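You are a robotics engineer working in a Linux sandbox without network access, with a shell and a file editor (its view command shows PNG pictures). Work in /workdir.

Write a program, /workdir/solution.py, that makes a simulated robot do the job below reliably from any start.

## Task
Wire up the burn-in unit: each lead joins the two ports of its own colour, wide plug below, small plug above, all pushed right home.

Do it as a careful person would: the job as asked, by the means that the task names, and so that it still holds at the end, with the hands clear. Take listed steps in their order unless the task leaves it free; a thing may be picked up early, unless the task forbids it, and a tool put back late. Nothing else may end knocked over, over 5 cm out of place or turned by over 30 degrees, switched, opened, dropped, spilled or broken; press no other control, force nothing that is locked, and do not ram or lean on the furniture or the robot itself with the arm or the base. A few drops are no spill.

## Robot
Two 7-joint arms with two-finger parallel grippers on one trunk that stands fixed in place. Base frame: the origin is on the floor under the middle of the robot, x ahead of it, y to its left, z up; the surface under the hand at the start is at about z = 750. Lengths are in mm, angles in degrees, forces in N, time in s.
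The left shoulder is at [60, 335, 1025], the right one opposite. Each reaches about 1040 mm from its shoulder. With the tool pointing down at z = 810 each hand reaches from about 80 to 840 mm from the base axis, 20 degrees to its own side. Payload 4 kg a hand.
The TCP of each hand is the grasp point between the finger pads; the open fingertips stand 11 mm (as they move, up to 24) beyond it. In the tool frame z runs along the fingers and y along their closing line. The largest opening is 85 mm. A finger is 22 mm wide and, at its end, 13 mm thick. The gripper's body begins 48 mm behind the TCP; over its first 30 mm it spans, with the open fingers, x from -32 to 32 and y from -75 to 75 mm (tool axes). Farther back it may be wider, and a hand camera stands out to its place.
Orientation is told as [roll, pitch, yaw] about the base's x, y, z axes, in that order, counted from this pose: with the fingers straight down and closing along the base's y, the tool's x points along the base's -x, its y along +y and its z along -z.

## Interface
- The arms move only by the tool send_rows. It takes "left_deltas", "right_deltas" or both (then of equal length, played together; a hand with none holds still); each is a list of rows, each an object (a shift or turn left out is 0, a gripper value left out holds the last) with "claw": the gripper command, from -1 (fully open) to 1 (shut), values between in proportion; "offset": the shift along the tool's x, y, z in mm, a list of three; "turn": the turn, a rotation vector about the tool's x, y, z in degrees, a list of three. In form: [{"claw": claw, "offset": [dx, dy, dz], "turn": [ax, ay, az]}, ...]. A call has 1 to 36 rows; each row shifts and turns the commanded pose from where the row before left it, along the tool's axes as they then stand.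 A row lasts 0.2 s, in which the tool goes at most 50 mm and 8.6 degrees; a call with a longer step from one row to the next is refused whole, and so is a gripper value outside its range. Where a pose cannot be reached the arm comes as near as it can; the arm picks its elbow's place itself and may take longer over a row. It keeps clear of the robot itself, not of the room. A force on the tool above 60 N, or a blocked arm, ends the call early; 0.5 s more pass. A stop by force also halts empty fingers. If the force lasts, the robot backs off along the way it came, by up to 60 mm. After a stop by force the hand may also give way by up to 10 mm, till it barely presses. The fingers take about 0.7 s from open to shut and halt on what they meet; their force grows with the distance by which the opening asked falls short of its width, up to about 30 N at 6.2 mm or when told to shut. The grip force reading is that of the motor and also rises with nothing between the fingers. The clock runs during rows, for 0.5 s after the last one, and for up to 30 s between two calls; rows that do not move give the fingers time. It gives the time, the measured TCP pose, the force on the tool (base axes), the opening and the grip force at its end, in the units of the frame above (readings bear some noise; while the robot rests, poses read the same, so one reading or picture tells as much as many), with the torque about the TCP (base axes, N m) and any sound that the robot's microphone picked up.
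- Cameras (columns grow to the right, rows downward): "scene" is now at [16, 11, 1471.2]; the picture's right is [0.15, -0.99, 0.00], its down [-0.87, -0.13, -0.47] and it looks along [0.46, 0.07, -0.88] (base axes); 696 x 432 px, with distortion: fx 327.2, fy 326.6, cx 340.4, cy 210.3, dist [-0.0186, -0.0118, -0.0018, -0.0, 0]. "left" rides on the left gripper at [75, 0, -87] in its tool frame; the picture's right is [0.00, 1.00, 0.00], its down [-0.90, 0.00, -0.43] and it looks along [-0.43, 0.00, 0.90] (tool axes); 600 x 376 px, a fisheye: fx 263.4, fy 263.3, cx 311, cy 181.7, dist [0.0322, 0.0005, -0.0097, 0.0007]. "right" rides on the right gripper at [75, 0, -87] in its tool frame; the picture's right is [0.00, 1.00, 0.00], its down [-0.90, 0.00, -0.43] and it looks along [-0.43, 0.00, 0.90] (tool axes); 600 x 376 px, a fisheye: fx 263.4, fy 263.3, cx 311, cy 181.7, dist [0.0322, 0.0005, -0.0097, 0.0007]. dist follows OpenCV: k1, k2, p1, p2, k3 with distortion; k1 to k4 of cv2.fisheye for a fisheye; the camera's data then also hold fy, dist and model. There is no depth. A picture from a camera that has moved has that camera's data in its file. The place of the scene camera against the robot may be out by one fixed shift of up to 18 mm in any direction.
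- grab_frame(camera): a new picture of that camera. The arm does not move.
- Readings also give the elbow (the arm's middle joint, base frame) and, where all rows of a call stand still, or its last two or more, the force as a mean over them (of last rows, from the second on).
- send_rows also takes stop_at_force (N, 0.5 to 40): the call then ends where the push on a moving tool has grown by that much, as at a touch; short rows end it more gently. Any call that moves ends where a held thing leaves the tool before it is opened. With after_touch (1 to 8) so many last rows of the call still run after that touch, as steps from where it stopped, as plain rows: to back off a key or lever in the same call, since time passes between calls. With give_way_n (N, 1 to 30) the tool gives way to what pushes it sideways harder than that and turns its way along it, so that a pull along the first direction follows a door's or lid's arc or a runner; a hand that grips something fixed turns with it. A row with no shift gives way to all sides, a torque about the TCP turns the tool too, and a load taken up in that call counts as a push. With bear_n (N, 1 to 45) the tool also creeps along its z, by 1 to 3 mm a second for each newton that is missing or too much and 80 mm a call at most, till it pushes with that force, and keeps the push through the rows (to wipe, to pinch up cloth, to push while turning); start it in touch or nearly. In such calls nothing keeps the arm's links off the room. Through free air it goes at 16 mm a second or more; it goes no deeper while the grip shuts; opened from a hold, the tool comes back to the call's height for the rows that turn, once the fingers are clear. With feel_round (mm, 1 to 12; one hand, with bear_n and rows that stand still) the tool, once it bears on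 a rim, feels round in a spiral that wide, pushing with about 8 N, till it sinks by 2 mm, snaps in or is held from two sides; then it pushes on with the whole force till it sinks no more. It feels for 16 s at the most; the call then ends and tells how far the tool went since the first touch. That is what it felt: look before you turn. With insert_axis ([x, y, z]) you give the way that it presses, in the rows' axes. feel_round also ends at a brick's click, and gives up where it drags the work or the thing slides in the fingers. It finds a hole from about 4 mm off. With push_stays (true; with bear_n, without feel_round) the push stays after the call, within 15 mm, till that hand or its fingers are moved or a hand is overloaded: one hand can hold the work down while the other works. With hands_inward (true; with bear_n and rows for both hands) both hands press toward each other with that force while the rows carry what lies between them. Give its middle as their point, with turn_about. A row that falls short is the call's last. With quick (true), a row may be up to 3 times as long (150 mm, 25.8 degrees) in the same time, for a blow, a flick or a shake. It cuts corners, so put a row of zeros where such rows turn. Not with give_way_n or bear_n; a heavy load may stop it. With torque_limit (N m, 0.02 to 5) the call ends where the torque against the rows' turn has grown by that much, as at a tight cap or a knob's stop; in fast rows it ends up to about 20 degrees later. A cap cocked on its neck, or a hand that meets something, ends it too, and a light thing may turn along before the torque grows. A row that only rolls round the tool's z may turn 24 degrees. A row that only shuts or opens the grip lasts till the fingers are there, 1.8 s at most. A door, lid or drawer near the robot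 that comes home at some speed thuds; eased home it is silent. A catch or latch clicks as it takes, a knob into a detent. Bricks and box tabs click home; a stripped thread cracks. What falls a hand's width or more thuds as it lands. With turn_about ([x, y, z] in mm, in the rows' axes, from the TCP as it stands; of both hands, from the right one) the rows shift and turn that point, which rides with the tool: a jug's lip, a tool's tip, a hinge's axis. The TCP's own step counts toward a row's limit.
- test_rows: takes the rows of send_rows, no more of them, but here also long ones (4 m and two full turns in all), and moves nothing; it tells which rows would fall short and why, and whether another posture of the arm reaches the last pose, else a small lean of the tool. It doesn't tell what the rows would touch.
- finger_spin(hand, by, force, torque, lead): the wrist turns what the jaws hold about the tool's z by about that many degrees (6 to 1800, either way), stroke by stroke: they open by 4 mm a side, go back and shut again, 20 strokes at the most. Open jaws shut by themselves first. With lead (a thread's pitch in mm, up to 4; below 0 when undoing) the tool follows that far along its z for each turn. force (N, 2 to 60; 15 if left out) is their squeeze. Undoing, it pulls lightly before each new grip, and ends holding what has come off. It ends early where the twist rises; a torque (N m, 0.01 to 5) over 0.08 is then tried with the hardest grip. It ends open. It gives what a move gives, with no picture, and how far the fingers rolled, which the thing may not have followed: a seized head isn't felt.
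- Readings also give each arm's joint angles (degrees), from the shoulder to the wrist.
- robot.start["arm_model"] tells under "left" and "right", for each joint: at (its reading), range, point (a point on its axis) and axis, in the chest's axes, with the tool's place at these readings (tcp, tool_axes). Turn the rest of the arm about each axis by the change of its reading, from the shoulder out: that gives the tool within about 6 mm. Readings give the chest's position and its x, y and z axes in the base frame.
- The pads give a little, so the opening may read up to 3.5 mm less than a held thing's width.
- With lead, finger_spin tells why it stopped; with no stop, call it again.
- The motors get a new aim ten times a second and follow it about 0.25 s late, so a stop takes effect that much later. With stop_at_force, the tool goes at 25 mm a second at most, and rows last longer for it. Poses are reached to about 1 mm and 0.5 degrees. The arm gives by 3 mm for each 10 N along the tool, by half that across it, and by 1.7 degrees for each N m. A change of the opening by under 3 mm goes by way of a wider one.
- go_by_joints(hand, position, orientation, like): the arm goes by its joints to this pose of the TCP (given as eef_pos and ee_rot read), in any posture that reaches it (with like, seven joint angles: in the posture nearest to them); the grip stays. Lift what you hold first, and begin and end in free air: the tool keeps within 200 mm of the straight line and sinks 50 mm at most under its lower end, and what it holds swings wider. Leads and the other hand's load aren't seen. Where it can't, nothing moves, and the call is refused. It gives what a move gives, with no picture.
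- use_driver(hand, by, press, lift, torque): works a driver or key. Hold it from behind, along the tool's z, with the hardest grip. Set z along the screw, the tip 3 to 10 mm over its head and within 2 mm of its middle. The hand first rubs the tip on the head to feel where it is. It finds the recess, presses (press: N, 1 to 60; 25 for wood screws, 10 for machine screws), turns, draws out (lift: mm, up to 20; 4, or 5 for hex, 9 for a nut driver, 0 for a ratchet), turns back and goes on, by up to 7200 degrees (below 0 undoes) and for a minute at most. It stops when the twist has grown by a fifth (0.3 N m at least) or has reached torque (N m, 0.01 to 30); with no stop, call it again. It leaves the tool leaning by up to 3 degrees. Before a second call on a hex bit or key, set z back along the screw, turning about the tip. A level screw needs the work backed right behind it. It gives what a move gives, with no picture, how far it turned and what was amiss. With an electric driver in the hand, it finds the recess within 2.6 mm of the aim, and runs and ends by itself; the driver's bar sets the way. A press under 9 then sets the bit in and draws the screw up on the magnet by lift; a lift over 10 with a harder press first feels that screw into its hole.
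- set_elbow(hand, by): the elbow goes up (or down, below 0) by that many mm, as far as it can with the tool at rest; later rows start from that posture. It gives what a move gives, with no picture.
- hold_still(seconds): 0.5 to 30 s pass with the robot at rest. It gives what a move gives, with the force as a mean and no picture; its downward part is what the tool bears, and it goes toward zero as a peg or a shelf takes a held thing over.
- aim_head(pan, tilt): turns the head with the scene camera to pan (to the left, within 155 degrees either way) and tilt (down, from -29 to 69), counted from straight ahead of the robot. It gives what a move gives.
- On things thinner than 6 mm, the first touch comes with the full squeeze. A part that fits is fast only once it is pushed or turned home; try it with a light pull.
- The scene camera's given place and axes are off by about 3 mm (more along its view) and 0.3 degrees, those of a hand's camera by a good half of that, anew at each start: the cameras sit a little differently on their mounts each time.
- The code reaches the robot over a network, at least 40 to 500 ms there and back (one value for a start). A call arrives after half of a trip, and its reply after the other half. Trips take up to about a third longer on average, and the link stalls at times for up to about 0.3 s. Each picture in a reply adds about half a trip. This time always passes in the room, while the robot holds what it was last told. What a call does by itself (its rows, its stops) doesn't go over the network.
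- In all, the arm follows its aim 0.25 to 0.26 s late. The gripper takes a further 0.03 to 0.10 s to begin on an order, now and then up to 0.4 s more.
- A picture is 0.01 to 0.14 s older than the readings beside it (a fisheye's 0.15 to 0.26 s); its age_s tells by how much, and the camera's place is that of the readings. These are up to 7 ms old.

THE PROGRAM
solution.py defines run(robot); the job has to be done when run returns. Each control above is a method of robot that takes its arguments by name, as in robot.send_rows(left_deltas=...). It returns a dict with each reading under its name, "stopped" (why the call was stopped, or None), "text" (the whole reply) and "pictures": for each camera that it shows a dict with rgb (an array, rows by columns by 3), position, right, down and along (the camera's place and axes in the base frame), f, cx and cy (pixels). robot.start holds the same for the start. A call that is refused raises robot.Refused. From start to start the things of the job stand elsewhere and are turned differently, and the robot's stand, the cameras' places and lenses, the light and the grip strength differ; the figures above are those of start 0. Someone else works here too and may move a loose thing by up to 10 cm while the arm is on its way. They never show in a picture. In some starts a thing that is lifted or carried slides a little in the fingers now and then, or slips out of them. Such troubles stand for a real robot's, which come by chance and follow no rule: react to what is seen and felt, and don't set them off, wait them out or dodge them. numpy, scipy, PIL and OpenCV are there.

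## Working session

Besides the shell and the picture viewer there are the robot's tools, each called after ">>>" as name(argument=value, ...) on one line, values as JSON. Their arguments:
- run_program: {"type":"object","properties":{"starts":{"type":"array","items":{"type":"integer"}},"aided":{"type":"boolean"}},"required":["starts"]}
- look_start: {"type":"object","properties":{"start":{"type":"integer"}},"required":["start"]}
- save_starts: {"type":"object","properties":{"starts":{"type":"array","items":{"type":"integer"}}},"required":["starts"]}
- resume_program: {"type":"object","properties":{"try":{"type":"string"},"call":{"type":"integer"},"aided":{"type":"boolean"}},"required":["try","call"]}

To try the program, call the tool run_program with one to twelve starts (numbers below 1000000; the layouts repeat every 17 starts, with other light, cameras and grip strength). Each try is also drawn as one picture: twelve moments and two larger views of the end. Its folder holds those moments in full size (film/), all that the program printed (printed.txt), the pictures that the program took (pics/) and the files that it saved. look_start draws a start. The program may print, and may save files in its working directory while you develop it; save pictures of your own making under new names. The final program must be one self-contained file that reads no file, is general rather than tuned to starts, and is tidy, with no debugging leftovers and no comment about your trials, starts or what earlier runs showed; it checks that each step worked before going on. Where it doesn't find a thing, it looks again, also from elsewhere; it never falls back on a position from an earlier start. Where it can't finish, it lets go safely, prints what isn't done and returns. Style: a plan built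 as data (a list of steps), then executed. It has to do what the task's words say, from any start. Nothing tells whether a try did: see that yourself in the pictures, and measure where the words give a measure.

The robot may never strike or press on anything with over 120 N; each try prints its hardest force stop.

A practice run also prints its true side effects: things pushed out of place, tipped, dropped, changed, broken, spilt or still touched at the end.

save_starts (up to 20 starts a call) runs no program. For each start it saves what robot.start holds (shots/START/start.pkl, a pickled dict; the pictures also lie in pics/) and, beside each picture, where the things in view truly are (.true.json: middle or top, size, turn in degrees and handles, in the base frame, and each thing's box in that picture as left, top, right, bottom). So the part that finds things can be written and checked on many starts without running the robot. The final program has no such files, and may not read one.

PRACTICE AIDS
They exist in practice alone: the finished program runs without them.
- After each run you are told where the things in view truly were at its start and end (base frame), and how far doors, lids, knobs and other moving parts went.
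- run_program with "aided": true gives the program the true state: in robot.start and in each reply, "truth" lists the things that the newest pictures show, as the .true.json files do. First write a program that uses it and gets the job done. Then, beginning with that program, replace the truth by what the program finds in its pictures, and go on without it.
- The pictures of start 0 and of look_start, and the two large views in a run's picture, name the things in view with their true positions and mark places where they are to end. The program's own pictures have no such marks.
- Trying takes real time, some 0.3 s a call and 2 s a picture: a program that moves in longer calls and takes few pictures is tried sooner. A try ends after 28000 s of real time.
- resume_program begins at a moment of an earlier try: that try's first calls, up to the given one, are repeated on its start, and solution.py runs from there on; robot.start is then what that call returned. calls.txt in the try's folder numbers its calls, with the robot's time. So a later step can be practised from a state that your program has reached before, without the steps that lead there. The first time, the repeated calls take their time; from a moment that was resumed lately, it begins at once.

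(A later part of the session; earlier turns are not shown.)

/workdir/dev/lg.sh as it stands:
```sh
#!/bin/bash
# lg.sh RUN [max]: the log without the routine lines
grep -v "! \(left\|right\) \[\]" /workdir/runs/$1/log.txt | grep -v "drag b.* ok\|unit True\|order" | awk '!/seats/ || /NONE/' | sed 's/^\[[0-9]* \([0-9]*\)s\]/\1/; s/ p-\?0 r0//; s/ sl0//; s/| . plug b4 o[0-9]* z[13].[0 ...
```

View /workdir/v/b.png

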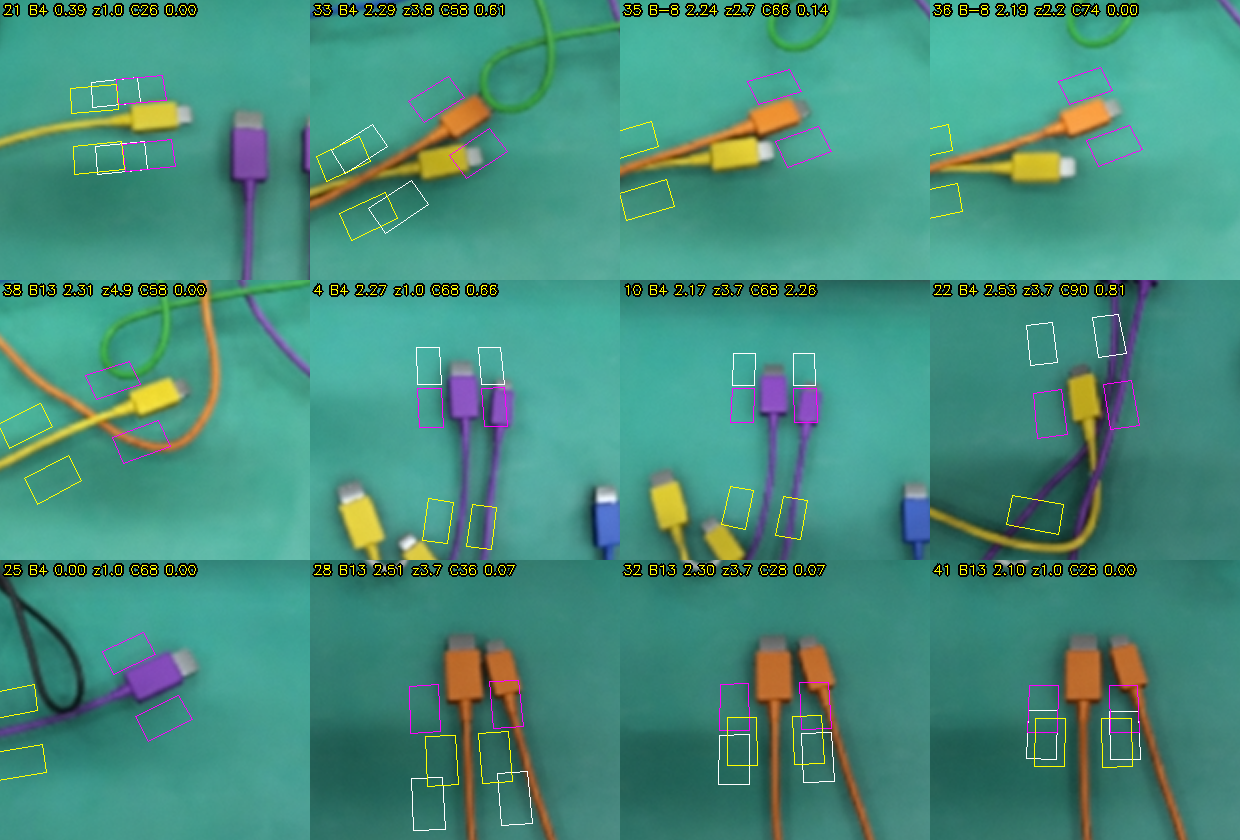

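View /workdir/v/a.png

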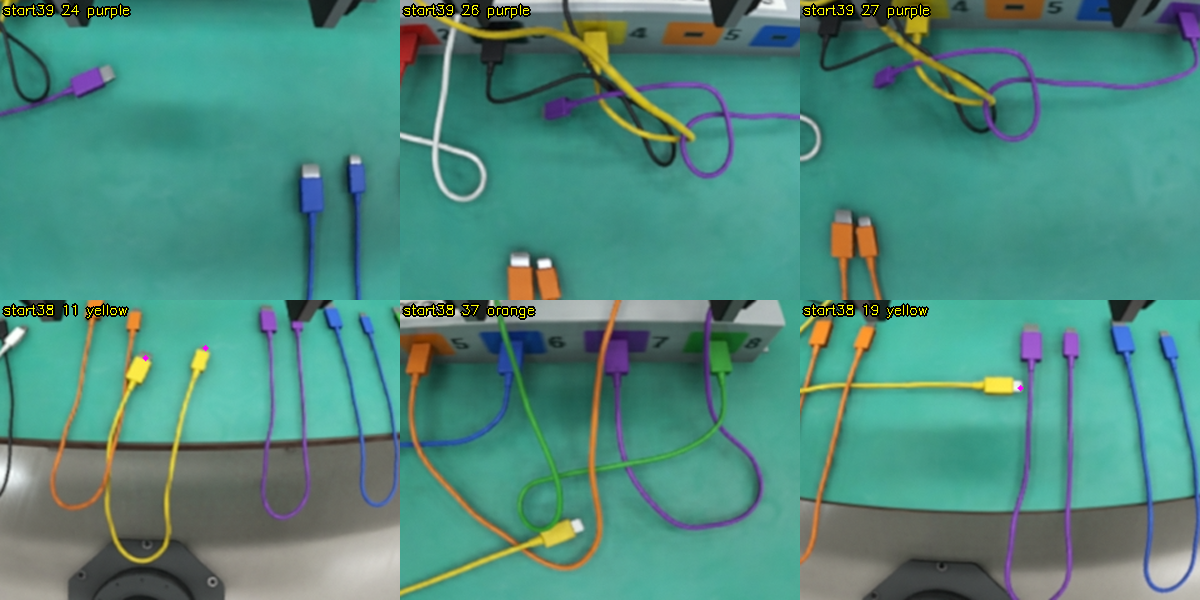

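```bash
cd /workdir; for s in 41 42 45; do echo == $s; dev/lg.sh 019_start$s 44 | grep -v " \.$"; done
```

```text
== 41
100 SURVEY red(-131,324) bla(-97,196) ora(-45,104) whi(-133,80) yel(-85,-32) pur(-107,-155) blu(-115,-252) gre(-49,-305)
359 SURVEY red(-165,344) bla(-129,223) ora(-91,60) whi(-143,119) yel(-159,-54) pur(-163,-123) blu(-157,-245) gre(-99,-309)
430 ex10 black wide (-133,221,4) y25 sc0.72 | l drag b4 o23 z1.0 c3.67 FAIL w-1.0
479 SURVEY red(-165,345) bla(-131,221) ora(-91,59) whi(-143,118) yel(-159,-54) pur(-161,-123) blu(-157,-245) gre(-165,-324)
513 ex12 black wide (-133,222,4) y25 sc0.69 | l drag b44 o10 z0.4 c3.40 FAIL w-1.0
569 SURVEY red(-165,344) bla(-131,221) ora(-177,150) whi(-143,119) yel(-159,-54) pur(-161,-123) blu(-157,-245) gre(-165,-324)
694 ex16 orange small (-145,75,3) y94 sc0.81 | r plug b4 sl12 o19 z1.0 c0.85 ok w12.1
748 ex17 black wide (-132,222,4) y28 sc0.69 | l plug b4 sl24 o23 z1.0 c1.42 ok w16.2
795 ex18 black small (-39,231,3) y34 sc0.77 | l plug b9 o19 z1.0 c0.25 ok w12.2
869 ex22 white wide (-100,-21,1) y107 p10 r78 sc0.71 | l SHIFT b28 o16 z0.4 c1.93 ok w2.8
911 ex23 white wide (-22,33,7) y35 p3 r1 sc0.75 | l SHIFT b28 o16 z3.2 c3.70 FAIL w0.0
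937 ex24 white wide (-143,1,0) y-121 p8 r-78 sc0.68 | l SHIFT b84 o16 z0.4 c2.26 ok w2.3
976 ex25 white wide (-47,4,8) y11 p12 r0 sc0.89 | l plug b4 o23 z4.9 c0.59 ok w16.1
1036 ex26 white small (-136,21,10) y45 p-3 r76 sc0.77 | l SHIFT b4 o14 z5.3 c3.20 ok w2.2
1069 ex27 white small (-214,92,8) y179 p2 r-11 sc0.80 | l SHIFT b4 o19 z5.3 c1.70 ok w7.7
1110 ex28 white small (-190,125,9) y141 p2 r-38 sc0.80 | l SHIFT b4 o19 z7.0 c1.70 ok w7.8
1152 ex29 white small (-173,138,9) y119 p4 r57 sc0.82 | l SHIFT b4 o14 z3.7 c1.83 ok w6.7
1199 ex30 white small (-181,132,9) y131 p0 r-39 sc0.80 | l plug b4 o19 z7.1 c0.30 ok w7.8
1199     PUSH FAILED w 7.8
1240 ex31 white small (-172,136,9) y119 p1 r-37 sc0.81 | l plug b9 o19 z6.3 c0.55 ok w7.5
1240     PUSH FAILED w 7.5
1487 ex37 blue wide (-170,-186,4) y-28 sc0.75 | r SHIFT b60 o16 z0.4 c2.10 ok w2.8
1522 ex38 blue wide (-168,-192,4) y-4 sc0.78 | r plug b4 sl24 o23 z3.7 c2.13 FAIL w-1.0
1546 ex39 blue wide (-168,-192,4) y-4 sc0.80 | r plug b4 sl30 o23 z1.0 c1.62 ok w15.8
1596 ex40 blue small (-141,-264,3) y-59 sc0.76 | r plug b4 sl-18 o19 z1.0 c0.88 ok w12.2
1652 ex41 purple wide (-131,-81,6) y5 p0 r4 sc0.63 | r plug b9 o23 z3.7 c1.26 ok w15.8
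1652     SNAG (-139,-82,28) (0.7,0.4,0.0) w15.8
1652     PUSH FAILED w 15.8
1655     SNAG (-156,-80,39) (1.3,1.1,1.7) w15.7
1686 ex42 purple wide (-144,-81,6) y0 p1 r-1 sc0.72 | r plug b13 o23 z3.7 c1.55 ok w16.2
1719 ex43 purple (-13,-149,5) nothing
1748 ex44 purple (-48,-182,5) nothing
1800 NOT FOUND purple small
1902 seats pur-w(0.8,-0.5) gre-w(0.5,0.0) ora-s(0.2,0.2) pur-sNONE
1925     PRESS AGAIN blue wide 2.0
1939     PRESS AGAIN blue small 1.0
1957 seats bla-w(1.0,0.0) yel-w(0.5,-0.2) whi-sNONE bla-s(0.8,-1.0)
== 42
96 SURVEY red(-63,303) bla(-87,247) whi(-89,105) ora(-61,21) yel(-71,-59) blu(-183,-135) pur(-117,-147) gre(53,-357)
108 ex1 green wide (53,-357,4) y-7 sc0.76 NO GRIP
289 SURVEY red(-65,301) bla(-135,215) whi(-163,131) ora(-159,60) yel(-119,-27) blu(-185,-175) pur(-119,-108) gre(53,-357)
296 ex8 green wide (53,-357,4) y-7 sc0.76 NO GRIP
456 SURVEY red(-115,323) bla(-167,220) whi(-163,132) ora(-159,59) yel(-159,-68) blu(-169,-110) pur(-157,-199) gre(53,-357)
542 SURVEY red(-163,348) bla(-167,249) whi(-163,131) ora(-159,60) yel(-159,-68) blu(-169,-110) pur(-157,-201) gre(53,-357)
570 ex16 black wide (-169,248,4) y-3 sc0.69 | l plug b4 o23 z1.0 c0.00 FAIL w-1.0
589 ex17 black wide (-169,248,4) y-2 sc0.70 | l plug b4 sl-18 o23 z1.0 c0.49 ok w16.3
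627 ex18 black small (-16,192,3) y26 sc0.60 | l SHIFT b26 o16 z0.4 c1.88 ok w2.0
706 ex20 white wide (-163,132,4) y-7 sc0.90 | l SHIFT b60 o10 z0.4 c2.17 ok w2.4
733 ex21 white wide (-168,136,4) y3 sc0.93 | l SHIFT b28 o10 z0.4 c1.96 ok w2.2
759 ex22 white wide (-169,135,4) y-3 sc0.93 | l SHIFT b36 o10 z0.4 c2.01 ok w2.6
787 ex23 white wide (-169,135,4) y-2 sc0.93 | l SHIFT b44 o10 z0.4 c2.07 ok w2.4
815 ex24 white wide (-167,134,4) y-1 sc0.93 | l SHIFT b76 o16 z0.4 c2.21 ok w2.6
842 ex25 white wide (-170,133,4) y0 sc0.92 | l SHIFT b84 o10 z0.4 c2.33 ok w2.7
871 ex26 red wide (-156,272,4) y96 sc0.77 | l plug b4 sl18 o23 z1.0 c1.34 ok w16.0
877     ! left ['heard: thud'] stopped in row 26 (left hand): the held thing left the tool; the comma (-0.3,-0.1,-0.3)
877     SNAG (-154,258,140) (-0.3,-0.1,-0.3) w0.0
877     PUSH FAILED w 0.0
916 ex27 red wide (-155,250,4) y96 sc0.85 | l plug b4 sl6 o23 z3.7 c0.46 ok w15.9
1175 ex32 blue small (-153,-200,3) y-63 sc0.64 | r plug b9 o19 z1.0 c1.27 ok w12.1
1258 NOT FOUND purple wide
1269 ex35 green wide (53,-356,4) y-6 sc0.77 NO GRIP
1304 ex36 orange wide (-158,59,4) y-3 sc0.91 | l plug b4 sl24 o23 z1.0 c0.66 ok w15.9
1373 ex37 orange small (-113,11,5) y109 p7 r1 sc0.87 | r plug b13 sl-24 o19 z2.9 c2.29 ok w3.4
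1373     PUSH FAILED w 3.4
1437 seats pur-wNONE gre-wNONE ora-s(0.5,0.2) pur-sNONE
1441 seats ora-w(0.5,-0.5) blu-w(-0.2,-0.5) blu-s(1.0,0.2) gre-sNONE
1454 seats bla-w(0.8,-0.2) yel-w(0.5,0.5) whi-sNONE bla-s(0.2,-0.5)
1457 seats whi-wNONE red-w(1.0,0.0) red-s(0.2,0.0) yel-s(-1.0,-0.8)
1479 ex39 white wide (-169,131,4) y-0 sc0.90 | l SHIFT b76 o10 z0.4 c2.28 ok w2.8
1508 ex40 white wide (-169,129,4) y1 sc0.88 | l plug b4 sl30 o23 z1.0 c2.22 ok w16.0
1593 ex42 purple (-157,-201,5) nothing
1646 NOT FOUND purple wide
1656 ex44 green wide (52,-356,4) y-6 sc0.76 NO GRIP
1667 seats pur-wNONE gre-wNONE ora-s(-1.2,0.2) pur-sNONE
1670 seats ora-w(1.0,0.0) blu-w(0.2,0.2) blu-s(1.5,1.5) gre-sNONE
== 45
101 SURVEY red(-63,279) whi(-45,203) bla(-111,189) ora(-79,75) yel(-99,-11) pur(-78,-144) blu(-127,-232) gre(-27,-343)
375 SURVEY red(-81,322) whi(-113,130) bla(-169,138) ora(-149,59) yel(-161,-45) pur(-127,-114) blu(-139,-195) gre(-99,-315)
553 SURVEY red(-155,286) whi(-159,221) bla(-169,141) ora(-187,76) yel(-167,-46) pur(-163,-153) blu(-165,-200) gre(-149,-345)
578 ex15 black wide (-230,282,4) y62 sc0.67 NO GRIP
657 ex17 white small (-87,178,5) y19 p6 r0 sc0.91 | l plug b4 o19 z3.1 c0.00 ok w12.5
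1196 ex28 orange wide (-150,76,4) y-9 sc0.83 | l plug b9 sl-42 o23 z3.7 c2.29 ok w16.6
1214     SNAG (-40,-24,56) (-3.6,0.4,0.3) w16.6
1218     PUSH FAILED w 16.6
1259 ex29 orange wide (-149,91,4) y43 sc0.91 | l plug b4 sl-12 o23 z1.0 c0.46 ok w15.7
1316 ex30 orange small (-35,38,3) y35 sc0.83 | l SHIFT b82 o10 z0.4 c2.40 ok w3.1
1358 ex31 orange small (-157,45,8) y69 p2 r-46 sc0.83 | l SHIFT b4 o14 z2.6 c1.83 FAIL w-1.0
1448 seats bla-wNONE yel-w(1.0,-0.5) whi-s(-0.8,-0.2) bla-sNONE
1470 ex34 black wide (-230,283,4) y60 sc0.70 NO GRIP
1505 ex36 black wide (-230,282,4) y60 sc0.71 NO GRIP
```

```bash
cd /workdir; for s in 46 48; do echo == $s; dev/lg.sh 019_start$s 46 | grep -v " \.$"; done; echo; cat runs/019_*/log.txt | grep " small (" | awk '{k=FILENAME $4} /plug b|SHIFT/ {print $4,$6,$7,$9}' | head -0
```

```text
== 46
98 SURVEY bla(-49,239) red(-131,180) whi(-117,102) ora(-55,19) yel(-67,-76) pur(-55,-161) blu(-57,-246) gre(67,-346)
354 SURVEY bla(-109,197) red(-145,224) whi(-159,140) ora(-117,61) yel(-155,-34) pur(-147,-122) blu(-117,-215) gre(-3,-349)
502 SURVEY bla(-165,326) red(-163,200) whi(-157,140) ora(-165,28) yel(-155,-33) pur(-147,-122) blu(-167,-213) gre(-169,-306)
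568 ex14 black small (-123,275,5) y53 p5 r-66 sc0.74 | l SHIFT b4 o14 z1.0 c1.70 ok w6.7
599 ex15 black small (-149,219,7) y71 p7 r-83 sc0.67 | l SHIFT b4 o14 z2.3 c1.70 ok w6.7
633 ex16 black small (-150,217,7) y69 p13 r-86 sc0.65 | l SHIFT b-8 o14 z2.8 c1.70 ok w6.7
669 ex17 black small (-147,220,8) y68 p8 r-85 sc0.63 | l SHIFT b-14 o14 z2.3 c1.90 ok w6.8
707 ex18 black small (-147,217,5) y68 p7 r-86 sc0.57 | l SHIFT b50 o16 z1.0 c2.04 ok w2.0
747 ex19 black small (-152,216,6) y73 p4 r-76 sc0.70 | l SHIFT b-8 sl24 o14 z1.0 c2.14 ok w6.7
842 ex22 red small (-111,234,13) y-66 p-6 r-65 sc0.83 | l SHIFT b4 o14 z8.2 c1.70 ok w2.8
844     SNAG (-127,237,40) (2.2,0.1,0.7) w2.8
876 ex23 red small (-158,166,4) y-31 p11 r4 sc0.78 | l plug b9 o19 z5.4 c0.85 ok w12.2
898     push (10.7,-0.8,-9.4)  w 12.2 (0.2,-0.1,0.1) 
915     FEEL (579.4,284.4,859.4)  w 12.2 (-7.9,0.3,0.2) unstopped
919     PUSH FAILED w 12.2
961 ex24 red small (-133,155,12) y-20 p-21 r40 sc0.77 | l plug b4 o19 z6.8 c1.67 ok w8.4
961     PUSH FAILED w 8.4
994 ex25 red small (-164,156,12) y-32 p-19 r34 sc0.56 | l SHIFT b26 o16 z0.4 c1.88 ok w2.2
1025 ex26 red small (-150,155,11) y-34 p-13 r14 sc0.73 | l SHIFT b26 o16 z0.4 c1.88 ok w2.4
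1054 ex27 red small (-149,154,11) y-34 p-12 r14 sc0.72 | l SHIFT b34 o16 z0.4 c1.93 ok w2.4
1084 ex28 white wide (-165,138,4) y-8 sc0.87 | l plug b9 sl-12 o23 z1.0 c0.96 ok w16.1
1135 ex29 white small (-144,93,4) y-69 p11 r1 sc0.79 | l plug b4 o19 z2.6 c1.23 ok w12.5
1179 ex30 yellow wide (-155,-34,4) y-4 sc0.90 | l plug b4 sl30 o23 z1.0 c0.70 ok w16.1
1228 ex31 yellow small (-130,-84,3) y-63 sc0.89 | l plug b4 sl-18 o19 z1.0 c0.45 ok w12.1
1630 ex39 orange small (-28,-24,3) y15 sc0.77 | r SHIFT b66 o16 z15.8 c2.22 ok w1.9
1632     SNAG (-96,-25,41) (3.1,0.0,0.5) w1.9
1679 ex40 orange small (-28,-24,3) y15 sc0.74 | r SHIFT b74 o16 z10.6 c2.20 ok w2.3
1681     SNAG (-102,-21,39) (2.6,0.3,-1.0) w2.3
1728 ex41 orange small (-27,-24,3) y15 sc0.71 | r SHIFT b82 o16 z6.5 c2.25 ok w1.7
1730     SNAG (-109,-20,39) (2.9,0.3,0.4) w1.7
1779 ex42 orange small (-26,-24,3) y16 sc0.73 | r SHIFT b90 o16 z0.4 c2.30 ok w1.3
1781     SNAG (-115,-19,39) (1.9,-1.1,-0.1) w1.3
1827 ex43 orange small (-24,-25,4) y16 p8 r5 sc0.68 | r SHIFT b106 o16 z0.4 c2.41 ok w1.4
1829     SNAG (-128,-15,39) (2.2,0.1,-0.2) w1.4
1877 ex44 orange small (-24,-25,4) y16 p7 r5 sc0.65 | r SHIFT b82 o16 z11.5 c2.25 ok w1.9
1878     SNAG (-106,-24,39) (2.5,-0.4,-0.6) w1.9
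1890 seats pur-w(0.2,-1.0) gre-w(0.2,1.0) ora-sNONE pur-s(0.2,-1.0)
== 48
102 SURVEY red(-103,271) whi(-45,147) bla(-177,88) ora(-61,28) yel(-56,-31) pur(-87,-155) blu(-55,-237) gre(-23,-328)
319 ex7 black small (-178,89,3) y5 sc0.70 | r drag b138 o16 z52.9 c0.02 FAIL w0.0
328 ex8 orange (-61,28,5) nothing
385 SURVEY red(-127,313) whi(-163,120) bla(-177,88) ora(-169,44) yel(-175,-38) pur(-121,-115) blu(-95,-205) gre(-55,-363)
582 SURVEY red(-163,298) whi(-164,122) bla(-171,103) ora(-171,43) yel(-175,-37) pur(-161,-150) blu(-155,-247) gre(-163,-273)
609 ex15 black wide (-183,153,4) y4 sc0.57 | r plug b9 o23 z1.0 c0.72 ok w16.2
941 ex22 yellow wide (-185,27,4) y-6 sc0.89 | r plug b4 sl42 o23 z1.0 c3.22 ok w15.9
991 ex23 yellow small (-16,-33,3) y34 sc0.85 | r SHIFT b34 o16 z0.4 c1.93 ok w3.1
1026 ex24 yellow small (-118,-48,3) y28 sc0.90 | r plug b9 o19 z1.0 c0.25 ok w12.5
1127 ex26 blue small (-140,-252,3) y-66 sc0.75 | r plug b9 o19 z1.0 c0.25 ok w12.6
1220 ex28 purple small (-29,-205,3) y1 sc0.80 | r SHIFT b26 o16 z0.4 c1.88 ok w2.5
1371 ex32 orange (-171,43,5) nothing
1406 ex33 orange wide (-135,154,7) y153 p17 r-57 sc0.48 | r SHIFT b68 o10 z23.4 c5.47 ok w2.3
1408     SNAG (-105,132,49) (2.8,-0.2,0.6) w2.3
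1453 ex34 orange wide (-143,148,4) y148 sc0.74 | r plug b4 o23 z1.0 c1.73 FAIL w-1.0
1487 ex35 orange wide (-147,145,4) y151 sc0.81 | r SHIFT b-14 sl36 o23 z1.0 c4.87 ok w16.3
1522 ex36 orange wide (-162,142,4) y62 sc0.84 | r plug b4 sl-12 o23 z1.0 c0.55 ok w16.1
1579 ex37 orange small (-172,167,7) y155 p9 r-4 sc0.85 | r plug b4 o19 z4.7 c0.30 ok w6.7
1579     PUSH FAILED w 6.7
1616 ex38 orange small (-168,92,8) y113 p2 r-87 sc0.86 | r SHIFT b4 o14 z2.8 c1.83 ok w6.7
1653 ex39 orange small (-164,89,7) y108 p3 r-88 sc0.87 | r SHIFT b-8 o14 z2.1 c1.75 ok w6.6
1689 ex40 orange small (-163,87,7) y106 p4 r-89 sc0.87 | r SHIFT b34 o16 z2.4 c1.93 ok w2.5
1723 ex41 orange small (-166,68,8) y123 p3 r75 sc0.87 | r SHIFT b4 o14 z2.8 c1.83 ok w6.8
1761 ex42 orange small (-158,73,9) y107 p4 r78 sc0.88 | r SHIFT b26 o16 z4.2 c1.89 ok w2.4
1779 seats pur-w(0.0,0.5) gre-w(0.2,0.5) ora-sNONE pur-s(0.8,0.0)
1815     PRESS AGAIN yellow small 2.75
1858 ex43 orange small (-152,71,8) y111 p3 r71 sc0.86 | r SHIFT b4 o14 z2.8 c1.84 ok w6.7
1898 ex44 orange small (-153,74,8) y104 p4 r74 sc0.87 | r SHIFT b-14 o14 z3.3 c1.90 ok w7.0
1937 ex45 orange small (-152,76,9) y101 p5 r75 sc0.87 | r SHIFT b42 o16 z8.2 c1.98 FAIL w0.0
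1963 ex46 orange small (-151,75,10) y103 p-2 r74 sc0.87 | r SHIFT b26 o16 z0.4 c1.92 ok w1.9
2004 ex47 orange small (-153,71,10) y106 p-5 r-42 sc0.83 | r plug b9 o19 z7.9 c0.55 ok w7.1
2004     PUSH FAILED w 7.1
2038 ex48 orange small (-152,72,9) y99 p5 r73 sc0.87 | r SHIFT b50 o16 z11.2 c2.07 ok w2.4
2050 seats pur-w(0.0,0.5) gre-w(0.5,1.0) ora-sNONE pur-s(0.5,0.0)
2106 ex49 orange small (-155,75,9) y86 p-4 r90 sc0.87 | r SHIFT b26 o16 z0.4 c1.91 ok w2.4
2143 ex50 orange small (-152,74,10) y87 p-6 r86 sc0.87 | r SHIFT b34 o16 z0.4 c1.96 ok w2.3
```

```bash
cd /workdir; ls; ls dev runs; wc -l dev/p*.py; cat dev/build.sh; cat dev/p1_head.py
```

```text
dev
pics
runs
shots
solution.py
start0
v
dev:
base.py
build.sh
collect.py
lg.sh
mont.py
p1_head.py
p2_cal.py
p3_cable.py
p3_plug.py
p4_grip.py
p5_hand.py
p6_job.py
p9_debug.py
rect.py
show.py
t_cal.py
t_cal2.py
t_cal3.py
t_ch.py
t_col.py
t_col2.py
t_dim.py
t_gr.py
t_h.py
t_in.py
t_in2.py
t_lay.py
t_lay2.py
t_lay3.py
t_mix.py
t_mo.py
t_ov.py
t_ov2.py
t_plug.py
t_sv.py
t_unit.py
t_z.py
tri.py
v2
x1.py
x2.py
x3.py
x4.py
x5.py
x6.py

runs:
002_start1
003_start0
004_start0
005_start0
006_start0
007_start11
007_start4
007_start5
009_start0
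009_start4
009_start5
010_start1
010_start16
011_start16
012_start16
013_start0
013_start1
013_start13
013_start16
013_start4
013_start5
014_start13
015_start17
015_start18
015_start19
015_start20
015_start21
015_start22
015_start23
015_start24
015_start25
016_start26
016_start27
016_start28
016_start29
016_start30
016_start31
016_start32
016_start33
017_start0
017_start1
017_start11
017_start12
017_start4
017_start5
017_start8
017_start9
018_start8
019_start34
019_start38
019_start39
019_start41
019_start42
019_start45
019_start46
019_start48
  256 dev/p1_head.py
   52 dev/p2_cal.py
   77 dev/p3_cable.py
  204 dev/p3_plug.py
  147 dev/p4_grip.py
  105 dev/p5_hand.py
  395 dev/p6_job.py
   70 dev/p9_debug.py
 1306 total
#!/bin/bash
cd /workdir/dev; cat p1_head.py p2_cal.py p3_plug.py p3_cable.py p4_grip.py p5_hand.py p6_job.py "$@" > ../solution.py; python3 -c "import sys; sys.path.insert(0,'..'); import solution"
"""Wire up the burn-in unit: every lead into the two ports of its colour.

The unit is found with the head camera and measured with the hand cameras. The
plan is a list of steps, one for each plug. A step finds its plug, works out a
grip that keeps clear of the other cables, pushes the plug home and checks it.
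Lengths are in mm, angles in degrees and forces in N, in the base frame.
"""
from dataclasses import dataclass, field
from functools import cached_property
from itertools import permutations

import cv2
import numpy as np
from scipy.ndimage import map_coordinates, maximum_filter, median_filter
from scipy.optimize import least_squares, linear_sum_assignment
from scipy.spatial.transform import Rotation
from scipy.special import expit

TABLE_Z = 750.0
MAT = np.array([72.0, 157.0, 138.0])
COLOURS = {
    "red": (182, 58, 55), "orange": (232, 133, 50), "yellow": (238, 215, 60),
    "green": (85, 185, 88), "blue": (78, 118, 210), "purple": (150, 92, 195),
    "white": (228, 228, 224), "black": (52, 53, 55),
}
HUES = {  # middle, half range, least saturation
    "red": (358, 14, 0.42), "orange": (26, 12, 0.5), "yellow": (54, 14, 0.5),
    "green": (118, 22, 0.38), "blue": (222, 18, 0.42), "purple": (277, 25, 0.33),
}
NAMES = list(COLOURS)
BARE, OTHER = 8, 9

# The unit, in its own frame: x into it, y to the left, z up from the table.
PORT_Y = 245.0 - 70.0 * np.arange(8)
PORT_XZ = {"wide": (0.0, 32.0), "small": (55.0, 92.0)}
LABEL_HALF = (21.0, 15.0)
UNIT_HALF_WIDTH = 292.0
UNIT_TIERS = ((0.0, 58.0), (55.0, 118.0))
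AREA_Y = (-418.0, 400.0)  # the part of the bench that the leads lie on
PORTS = np.array([[x, y, z] for x, z in PORT_XZ.values() for y in PORT_Y])

# The plugs, as length, width and height.
BODY = {"wide": np.array([24.0, 16.0, 8.0]), "small": np.array([21.0, 12.3, 6.5])}
SHELL = {"wide": np.array([9.0, 12.0, 4.5]), "small": np.array([7.0, 8.3, 2.5])}
RELIEF_LENGTH = 10.0
CABLE, CABLE_LENGTH = 3.2, 355.0  # its thickness, and its length from body to body

TOOL_DOWN = np.diag([-1.0, 1.0, -1.0])
UP = np.array([0.0, 0.0, 1.0])


# ---------------------------------------------------------------- geometry

def turn(yaw=0.0, pitch=0.0, roll=0.0):
    return Rotation.from_euler("xyz", [roll, pitch, yaw], degrees=True).as_matrix()


def tool_pose(yaw=0.0, pitch=0.0, roll=0.0):
    return turn(yaw, pitch, roll) @ TOOL_DOWN


def wrap(angle):
    return (angle + 180.0) % 360.0 - 180.0


def heading(vector):
    return float(np.degrees(np.arctan2(vector[1], vector[0])))


def at_height(point, height):
    return np.array([point[0], point[1], TABLE_Z + height])


def grid(*axes):
    return np.stack(np.meshgrid(*axes, indexing="ij"), -1)


class View:
    """A picture with its camera; the fix corrects how the camera sits on its mount."""

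    def __init__(self, picture, fix=np.zeros(6)):
        self.picture = picture
        self.rgb = picture["rgb"]
        axes = np.stack([picture["right"], picture["down"], picture["along"]], 1)
        self.centre = picture["position"] + axes @ fix[:3]
        self.axes = axes @ Rotation.from_rotvec(fix[3:], degrees=True).as_matrix()

    def project(self, points):
        x, y, z = np.moveaxis((points - self.centre) @ self.axes, -1, 0)
        lens, k = self.picture, self.picture["dist"]
        if lens["model"] == "fisheye":
            r = np.maximum(np.hypot(x, y), 1e-9)
            t = np.arctan2(r, z)
            t2 = t * t
            scale = t * (1 + t2 * (k[0] + t2 * (k[1] + t2 * (k[2] + t2 * k[3])))) / r
            a, b = x * scale, y * scale
        else:
            x, y = x / np.maximum(z, 1.0), y / np.maximum(z, 1.0)
            r2 = np.minimum(x * x + y * y, 3.0)
            scale = 1 + r2 * (k[0] + r2 * (k[1] + r2 * k[4]))
            a = x * scale + 2 * k[2] * x * y + k[3] * (r2 + 2 * x * x)
            b = y * scale + k[2] * (r2 + 2 * y * y) + 2 * k[3] * x * y
        return np.stack([lens["f"] * a + lens["cx"], lens["fy"] * b + lens["cy"]], -1)

    def sample(self, image, points, outside=0.0):
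        """The values of an image where the points show in this view."""
        uv = self.project(points).astype(np.float32)
        flat = uv.reshape(-1, 2)
        padded = np.resize(flat, (-(-len(flat) // 1000), 1000, 2))
        values = cv2.remap(image.astype(np.float32), padded, None, cv2.INTER_LINEAR,
                           borderMode=cv2.BORDER_CONSTANT, borderValue=(outside,) * 4)
        return values.reshape(-1, *image.shape[2:])[:len(flat)].reshape(uv.shape[:-1] + image.shape[2:])

    @cached_property
    def balanced(self):
        """The picture with its light and colour cast taken out by way of the mat."""
        image = self.rgb.astype(np.float32)
        hue, saturation, value = cv2.split(cv2.cvtColor(image / 255, cv2.COLOR_RGB2HSV))
        mat = (np.abs(hue - 168) < 20) & (saturation > 0.35) & (value > 0.2)
        if mat.sum() < 500:
            return image
        gain = MAT / np.median(image[mat], 0)
        return image * (gain[1] * (gain / gain[1]) ** [0.6, 1.0, 1.0]).astype(np.float32)

    @cached_property
    def classes(self):
        """For each pixel the index of its lead colour, or BARE for the mat, or OTHER."""
        smooth = cv2.GaussianBlur(self.balanced, (0, 0), 0.5)
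        hue, saturation, value = cv2.split(cv2.cvtColor(smooth / 255, cv2.COLOR_RGB2HSV))
        classes = np.full(hue.shape, OTHER, np.uint8)
        classes[(np.abs(hue - 167) < 19) & (saturation > 0.36)] = BARE
        classes[(saturation < 0.22) & (value > 0.58)] = NAMES.index("white")
        classes[(saturation < 0.36) & (value < 0.36)] = NAMES.index("black")
        for name, (middle, half, least) in HUES.items():
            classes[(np.abs(wrap(hue - middle)) < half) & (saturation > least) & (value > 0.18)] = NAMES.index(name)
        return classes

    @cached_property
    def ink(self):
        """How each pixel differs from the background around it."""
        smooth = cv2.GaussianBlur(self.balanced, (0, 0), 0.6)
        return smooth - cv2.medianBlur(smooth.clip(0, 255).astype(np.uint8), 35)

    @cached_property
    def strands(self):
        """For each lead colour the share that it has in each pixel; this finds thin cables too."""
        rows, columns = np.nonzero((np.linalg.norm(self.ink, axis=2) > 14) & self.open_sight)
        ink = self.ink[rows, columns]
        behind = cv2.GaussianBlur(self.balanced, (0, 0), 0.6)[rows, columns] - ink
        shades = np.array([0.55, 0.7, 0.85, 1.0, 1.12], np.float32)[:, None]
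        full = (np.array(list(COLOURS.values()), np.float32)[:, None] * shades)[:, :, None] - behind
        share = ((full * ink).sum(-1) / ((full * full).sum(-1) + 1)).clip(0, 1)
        miss = np.linalg.norm(ink - share[..., None] * full, axis=-1) + 6 * np.abs(shades - 0.85)
        colour, shade = np.divmod(miss.reshape(-1, len(ink)).argmin(0), len(shades))
        strands = np.zeros((len(NAMES), *self.rgb.shape[:2]), np.float32)
        strands[colour, rows, columns] = share[colour, shade, np.arange(len(ink))]
        return strands

    @cached_property
    def open_sight(self):
        """The pixels that neither the lens's rim nor the open fingers cover."""
        rows, columns = np.indices(self.rgb.shape[:2])
        rows, columns = rows - self.picture["cy"], columns - self.picture["cx"]
        between = (np.abs(columns) < 72) & (rows < 130)
        return (np.hypot(rows, columns) < 270) & ((rows < 24) | between)


# ---------------------------------------------------------------- the unit

@dataclass
class Unit:
    origin: np.ndarray
    yaw: float
    slots: dict = field(default_factory=dict)

    def point(self, local):
        return self.origin + np.asarray(local, float) @ turn(self.yaw).T

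    def local(self, point):
        return (point - self.origin) @ turn(self.yaw)

    @property
    def inward(self):
        return turn(self.yaw)[:, 0]

    def port(self, colour, kind):
        x, z = PORT_XZ[kind]
        return self.point([x, PORT_Y[self.slots[colour, kind]], z])


def find_unit(view, near=None):
    """The pose at which two rows of eight labels stand out best from a plain face."""
    step, low = 2.0, np.array([150.0, -800.0])
    plane = grid(np.arange(low[0], 1000, step), np.arange(low[1], 800, step))
    maps = []
    for _, z in PORT_XZ.values():
        points = np.dstack([plane, np.full(plane.shape[:2], TABLE_Z + z)])
        colour = np.log(cv2.blur(view.sample(view.rgb, points), (7, 3)) + 25.0)
        maps.append(colour - 0.7 * colour.mean(-1, keepdims=True))

    def scores(poses):
        cos, sin = np.cos(np.radians(poses[:, 2])), np.sin(np.radians(poses[:, 2]))

        def colour_at(tier, x, y):
            at = np.stack([poses[:, 0] + cos * x - sin * y, poses[:, 1] + sin * x + cos * y])
            i, j = np.rint((at - low[:, None]) / step).astype(int)
            return maps[tier][i.clip(0, plane.shape[0] - 1), j.clip(0, plane.shape[1] - 1)]

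        total = np.zeros(len(poses))
        for k, (x, y, _) in enumerate(PORTS):
            left, right, face, beyond = (colour_at(k // 8, x, y + dy) for dy in (11, -11, 32, -36))
            contrast = np.minimum(np.linalg.norm(left - face, axis=1), np.linalg.norm(right - face, axis=1))
            total += np.minimum(contrast, 0.6) - 0.7 * (np.ptp(face, axis=1) + np.ptp(beyond, axis=1))
        return total / len(PORTS)

    if near is None:
        poses = grid(np.arange(350, 800, 6.0), np.arange(-300, 300, 8.0), np.arange(-30, 30.1, 1.5))
    else:
        poses = [*near.origin[:2], near.yaw] + grid(np.arange(-27, 28, 3.0), np.arange(-28, 29, 4.0), np.arange(-2, 2.1))
    poses = poses.reshape(-1, 3)
    best = poses[scores(poses).argmax()]
    poses = best + grid(np.arange(-8, 8.1), np.arange(-10, 10.1), np.arange(-2, 2.1, 0.25)).reshape(-1, 3)
    score = scores(poses)
    if score.max() < (0.12 if near is None else 0.03):
        return None
    x, y, yaw = poses[score > score.max() - 0.02].mean(0)
    return Unit(np.array([x, y, TABLE_Z]), yaw)


def find_label(view, unit, port, reach):
    """The pixel of a label's middle, found from its four edges, or None if it is hidden."""
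    step = 0.5
    ys = np.arange(-LABEL_HALF[0] - reach - 2, LABEL_HALF[0] + reach + 2.1, step)
    zs = np.arange(-LABEL_HALF[1] - reach - 2, LABEL_HALF[1] + reach + 2.1, step)
    points = unit.point(port + grid([0.0], ys, zs)[0])
    uv = view.project(points)
    size = np.linalg.norm(uv[0, 0] - uv[0, -1]) / np.ptp(zs), np.linalg.norm(uv[0, 0] - uv[-1, 0]) / np.ptp(ys)
    if min(size) < 0.45 or (np.abs(uv - [300, 188]) > [250, 186]).any():
        return None
    patch = cv2.GaussianBlur(view.sample(view.rgb, points), (0, 0), 1.0)
    half = [int(h / step) for h in LABEL_HALF]
    across = np.linalg.norm(cv2.blur(np.gradient(patch, axis=0), (2 * half[1] - 11, 1)), axis=2)
    upward = np.linalg.norm(cv2.blur(np.gradient(patch, axis=1), (1, 2 * half[0] - 11)), axis=2)
    i, j = slice(half[0], -half[0]), slice(half[1], -half[1])
    edges = np.stack([across[2 * half[0]:, j], across[:-2 * half[0], j],
                      upward[i, 2 * half[1]:], upward[i, :-2 * half[1]]])
    score = np.sqrt(edges).sum(0)
    a, b = np.unravel_index(score.argmax(), score.shape)
    if not (0 < a < score.shape[0] - 1 and 0 < b < score.shape[1] - 1):
        return None
    if edges[:, a, b].min() < max(2.0, 0.3 * edges[:, a, b].max()):
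        return None
    da = 0.5 * (score[a + 1, b] - score[a - 1, b]) / (2 * score[a, b] - score[a + 1, b] - score[a - 1, b])
    db = 0.5 * (score[a, b + 1] - score[a, b - 1]) / (2 * score[a, b] - score[a, b + 1] - score[a, b - 1])
    shift = [0.0, ys[a + half[0]] + da * step, zs[b + half[1]] + db * step]
    return view.project(unit.point(port + shift))
```

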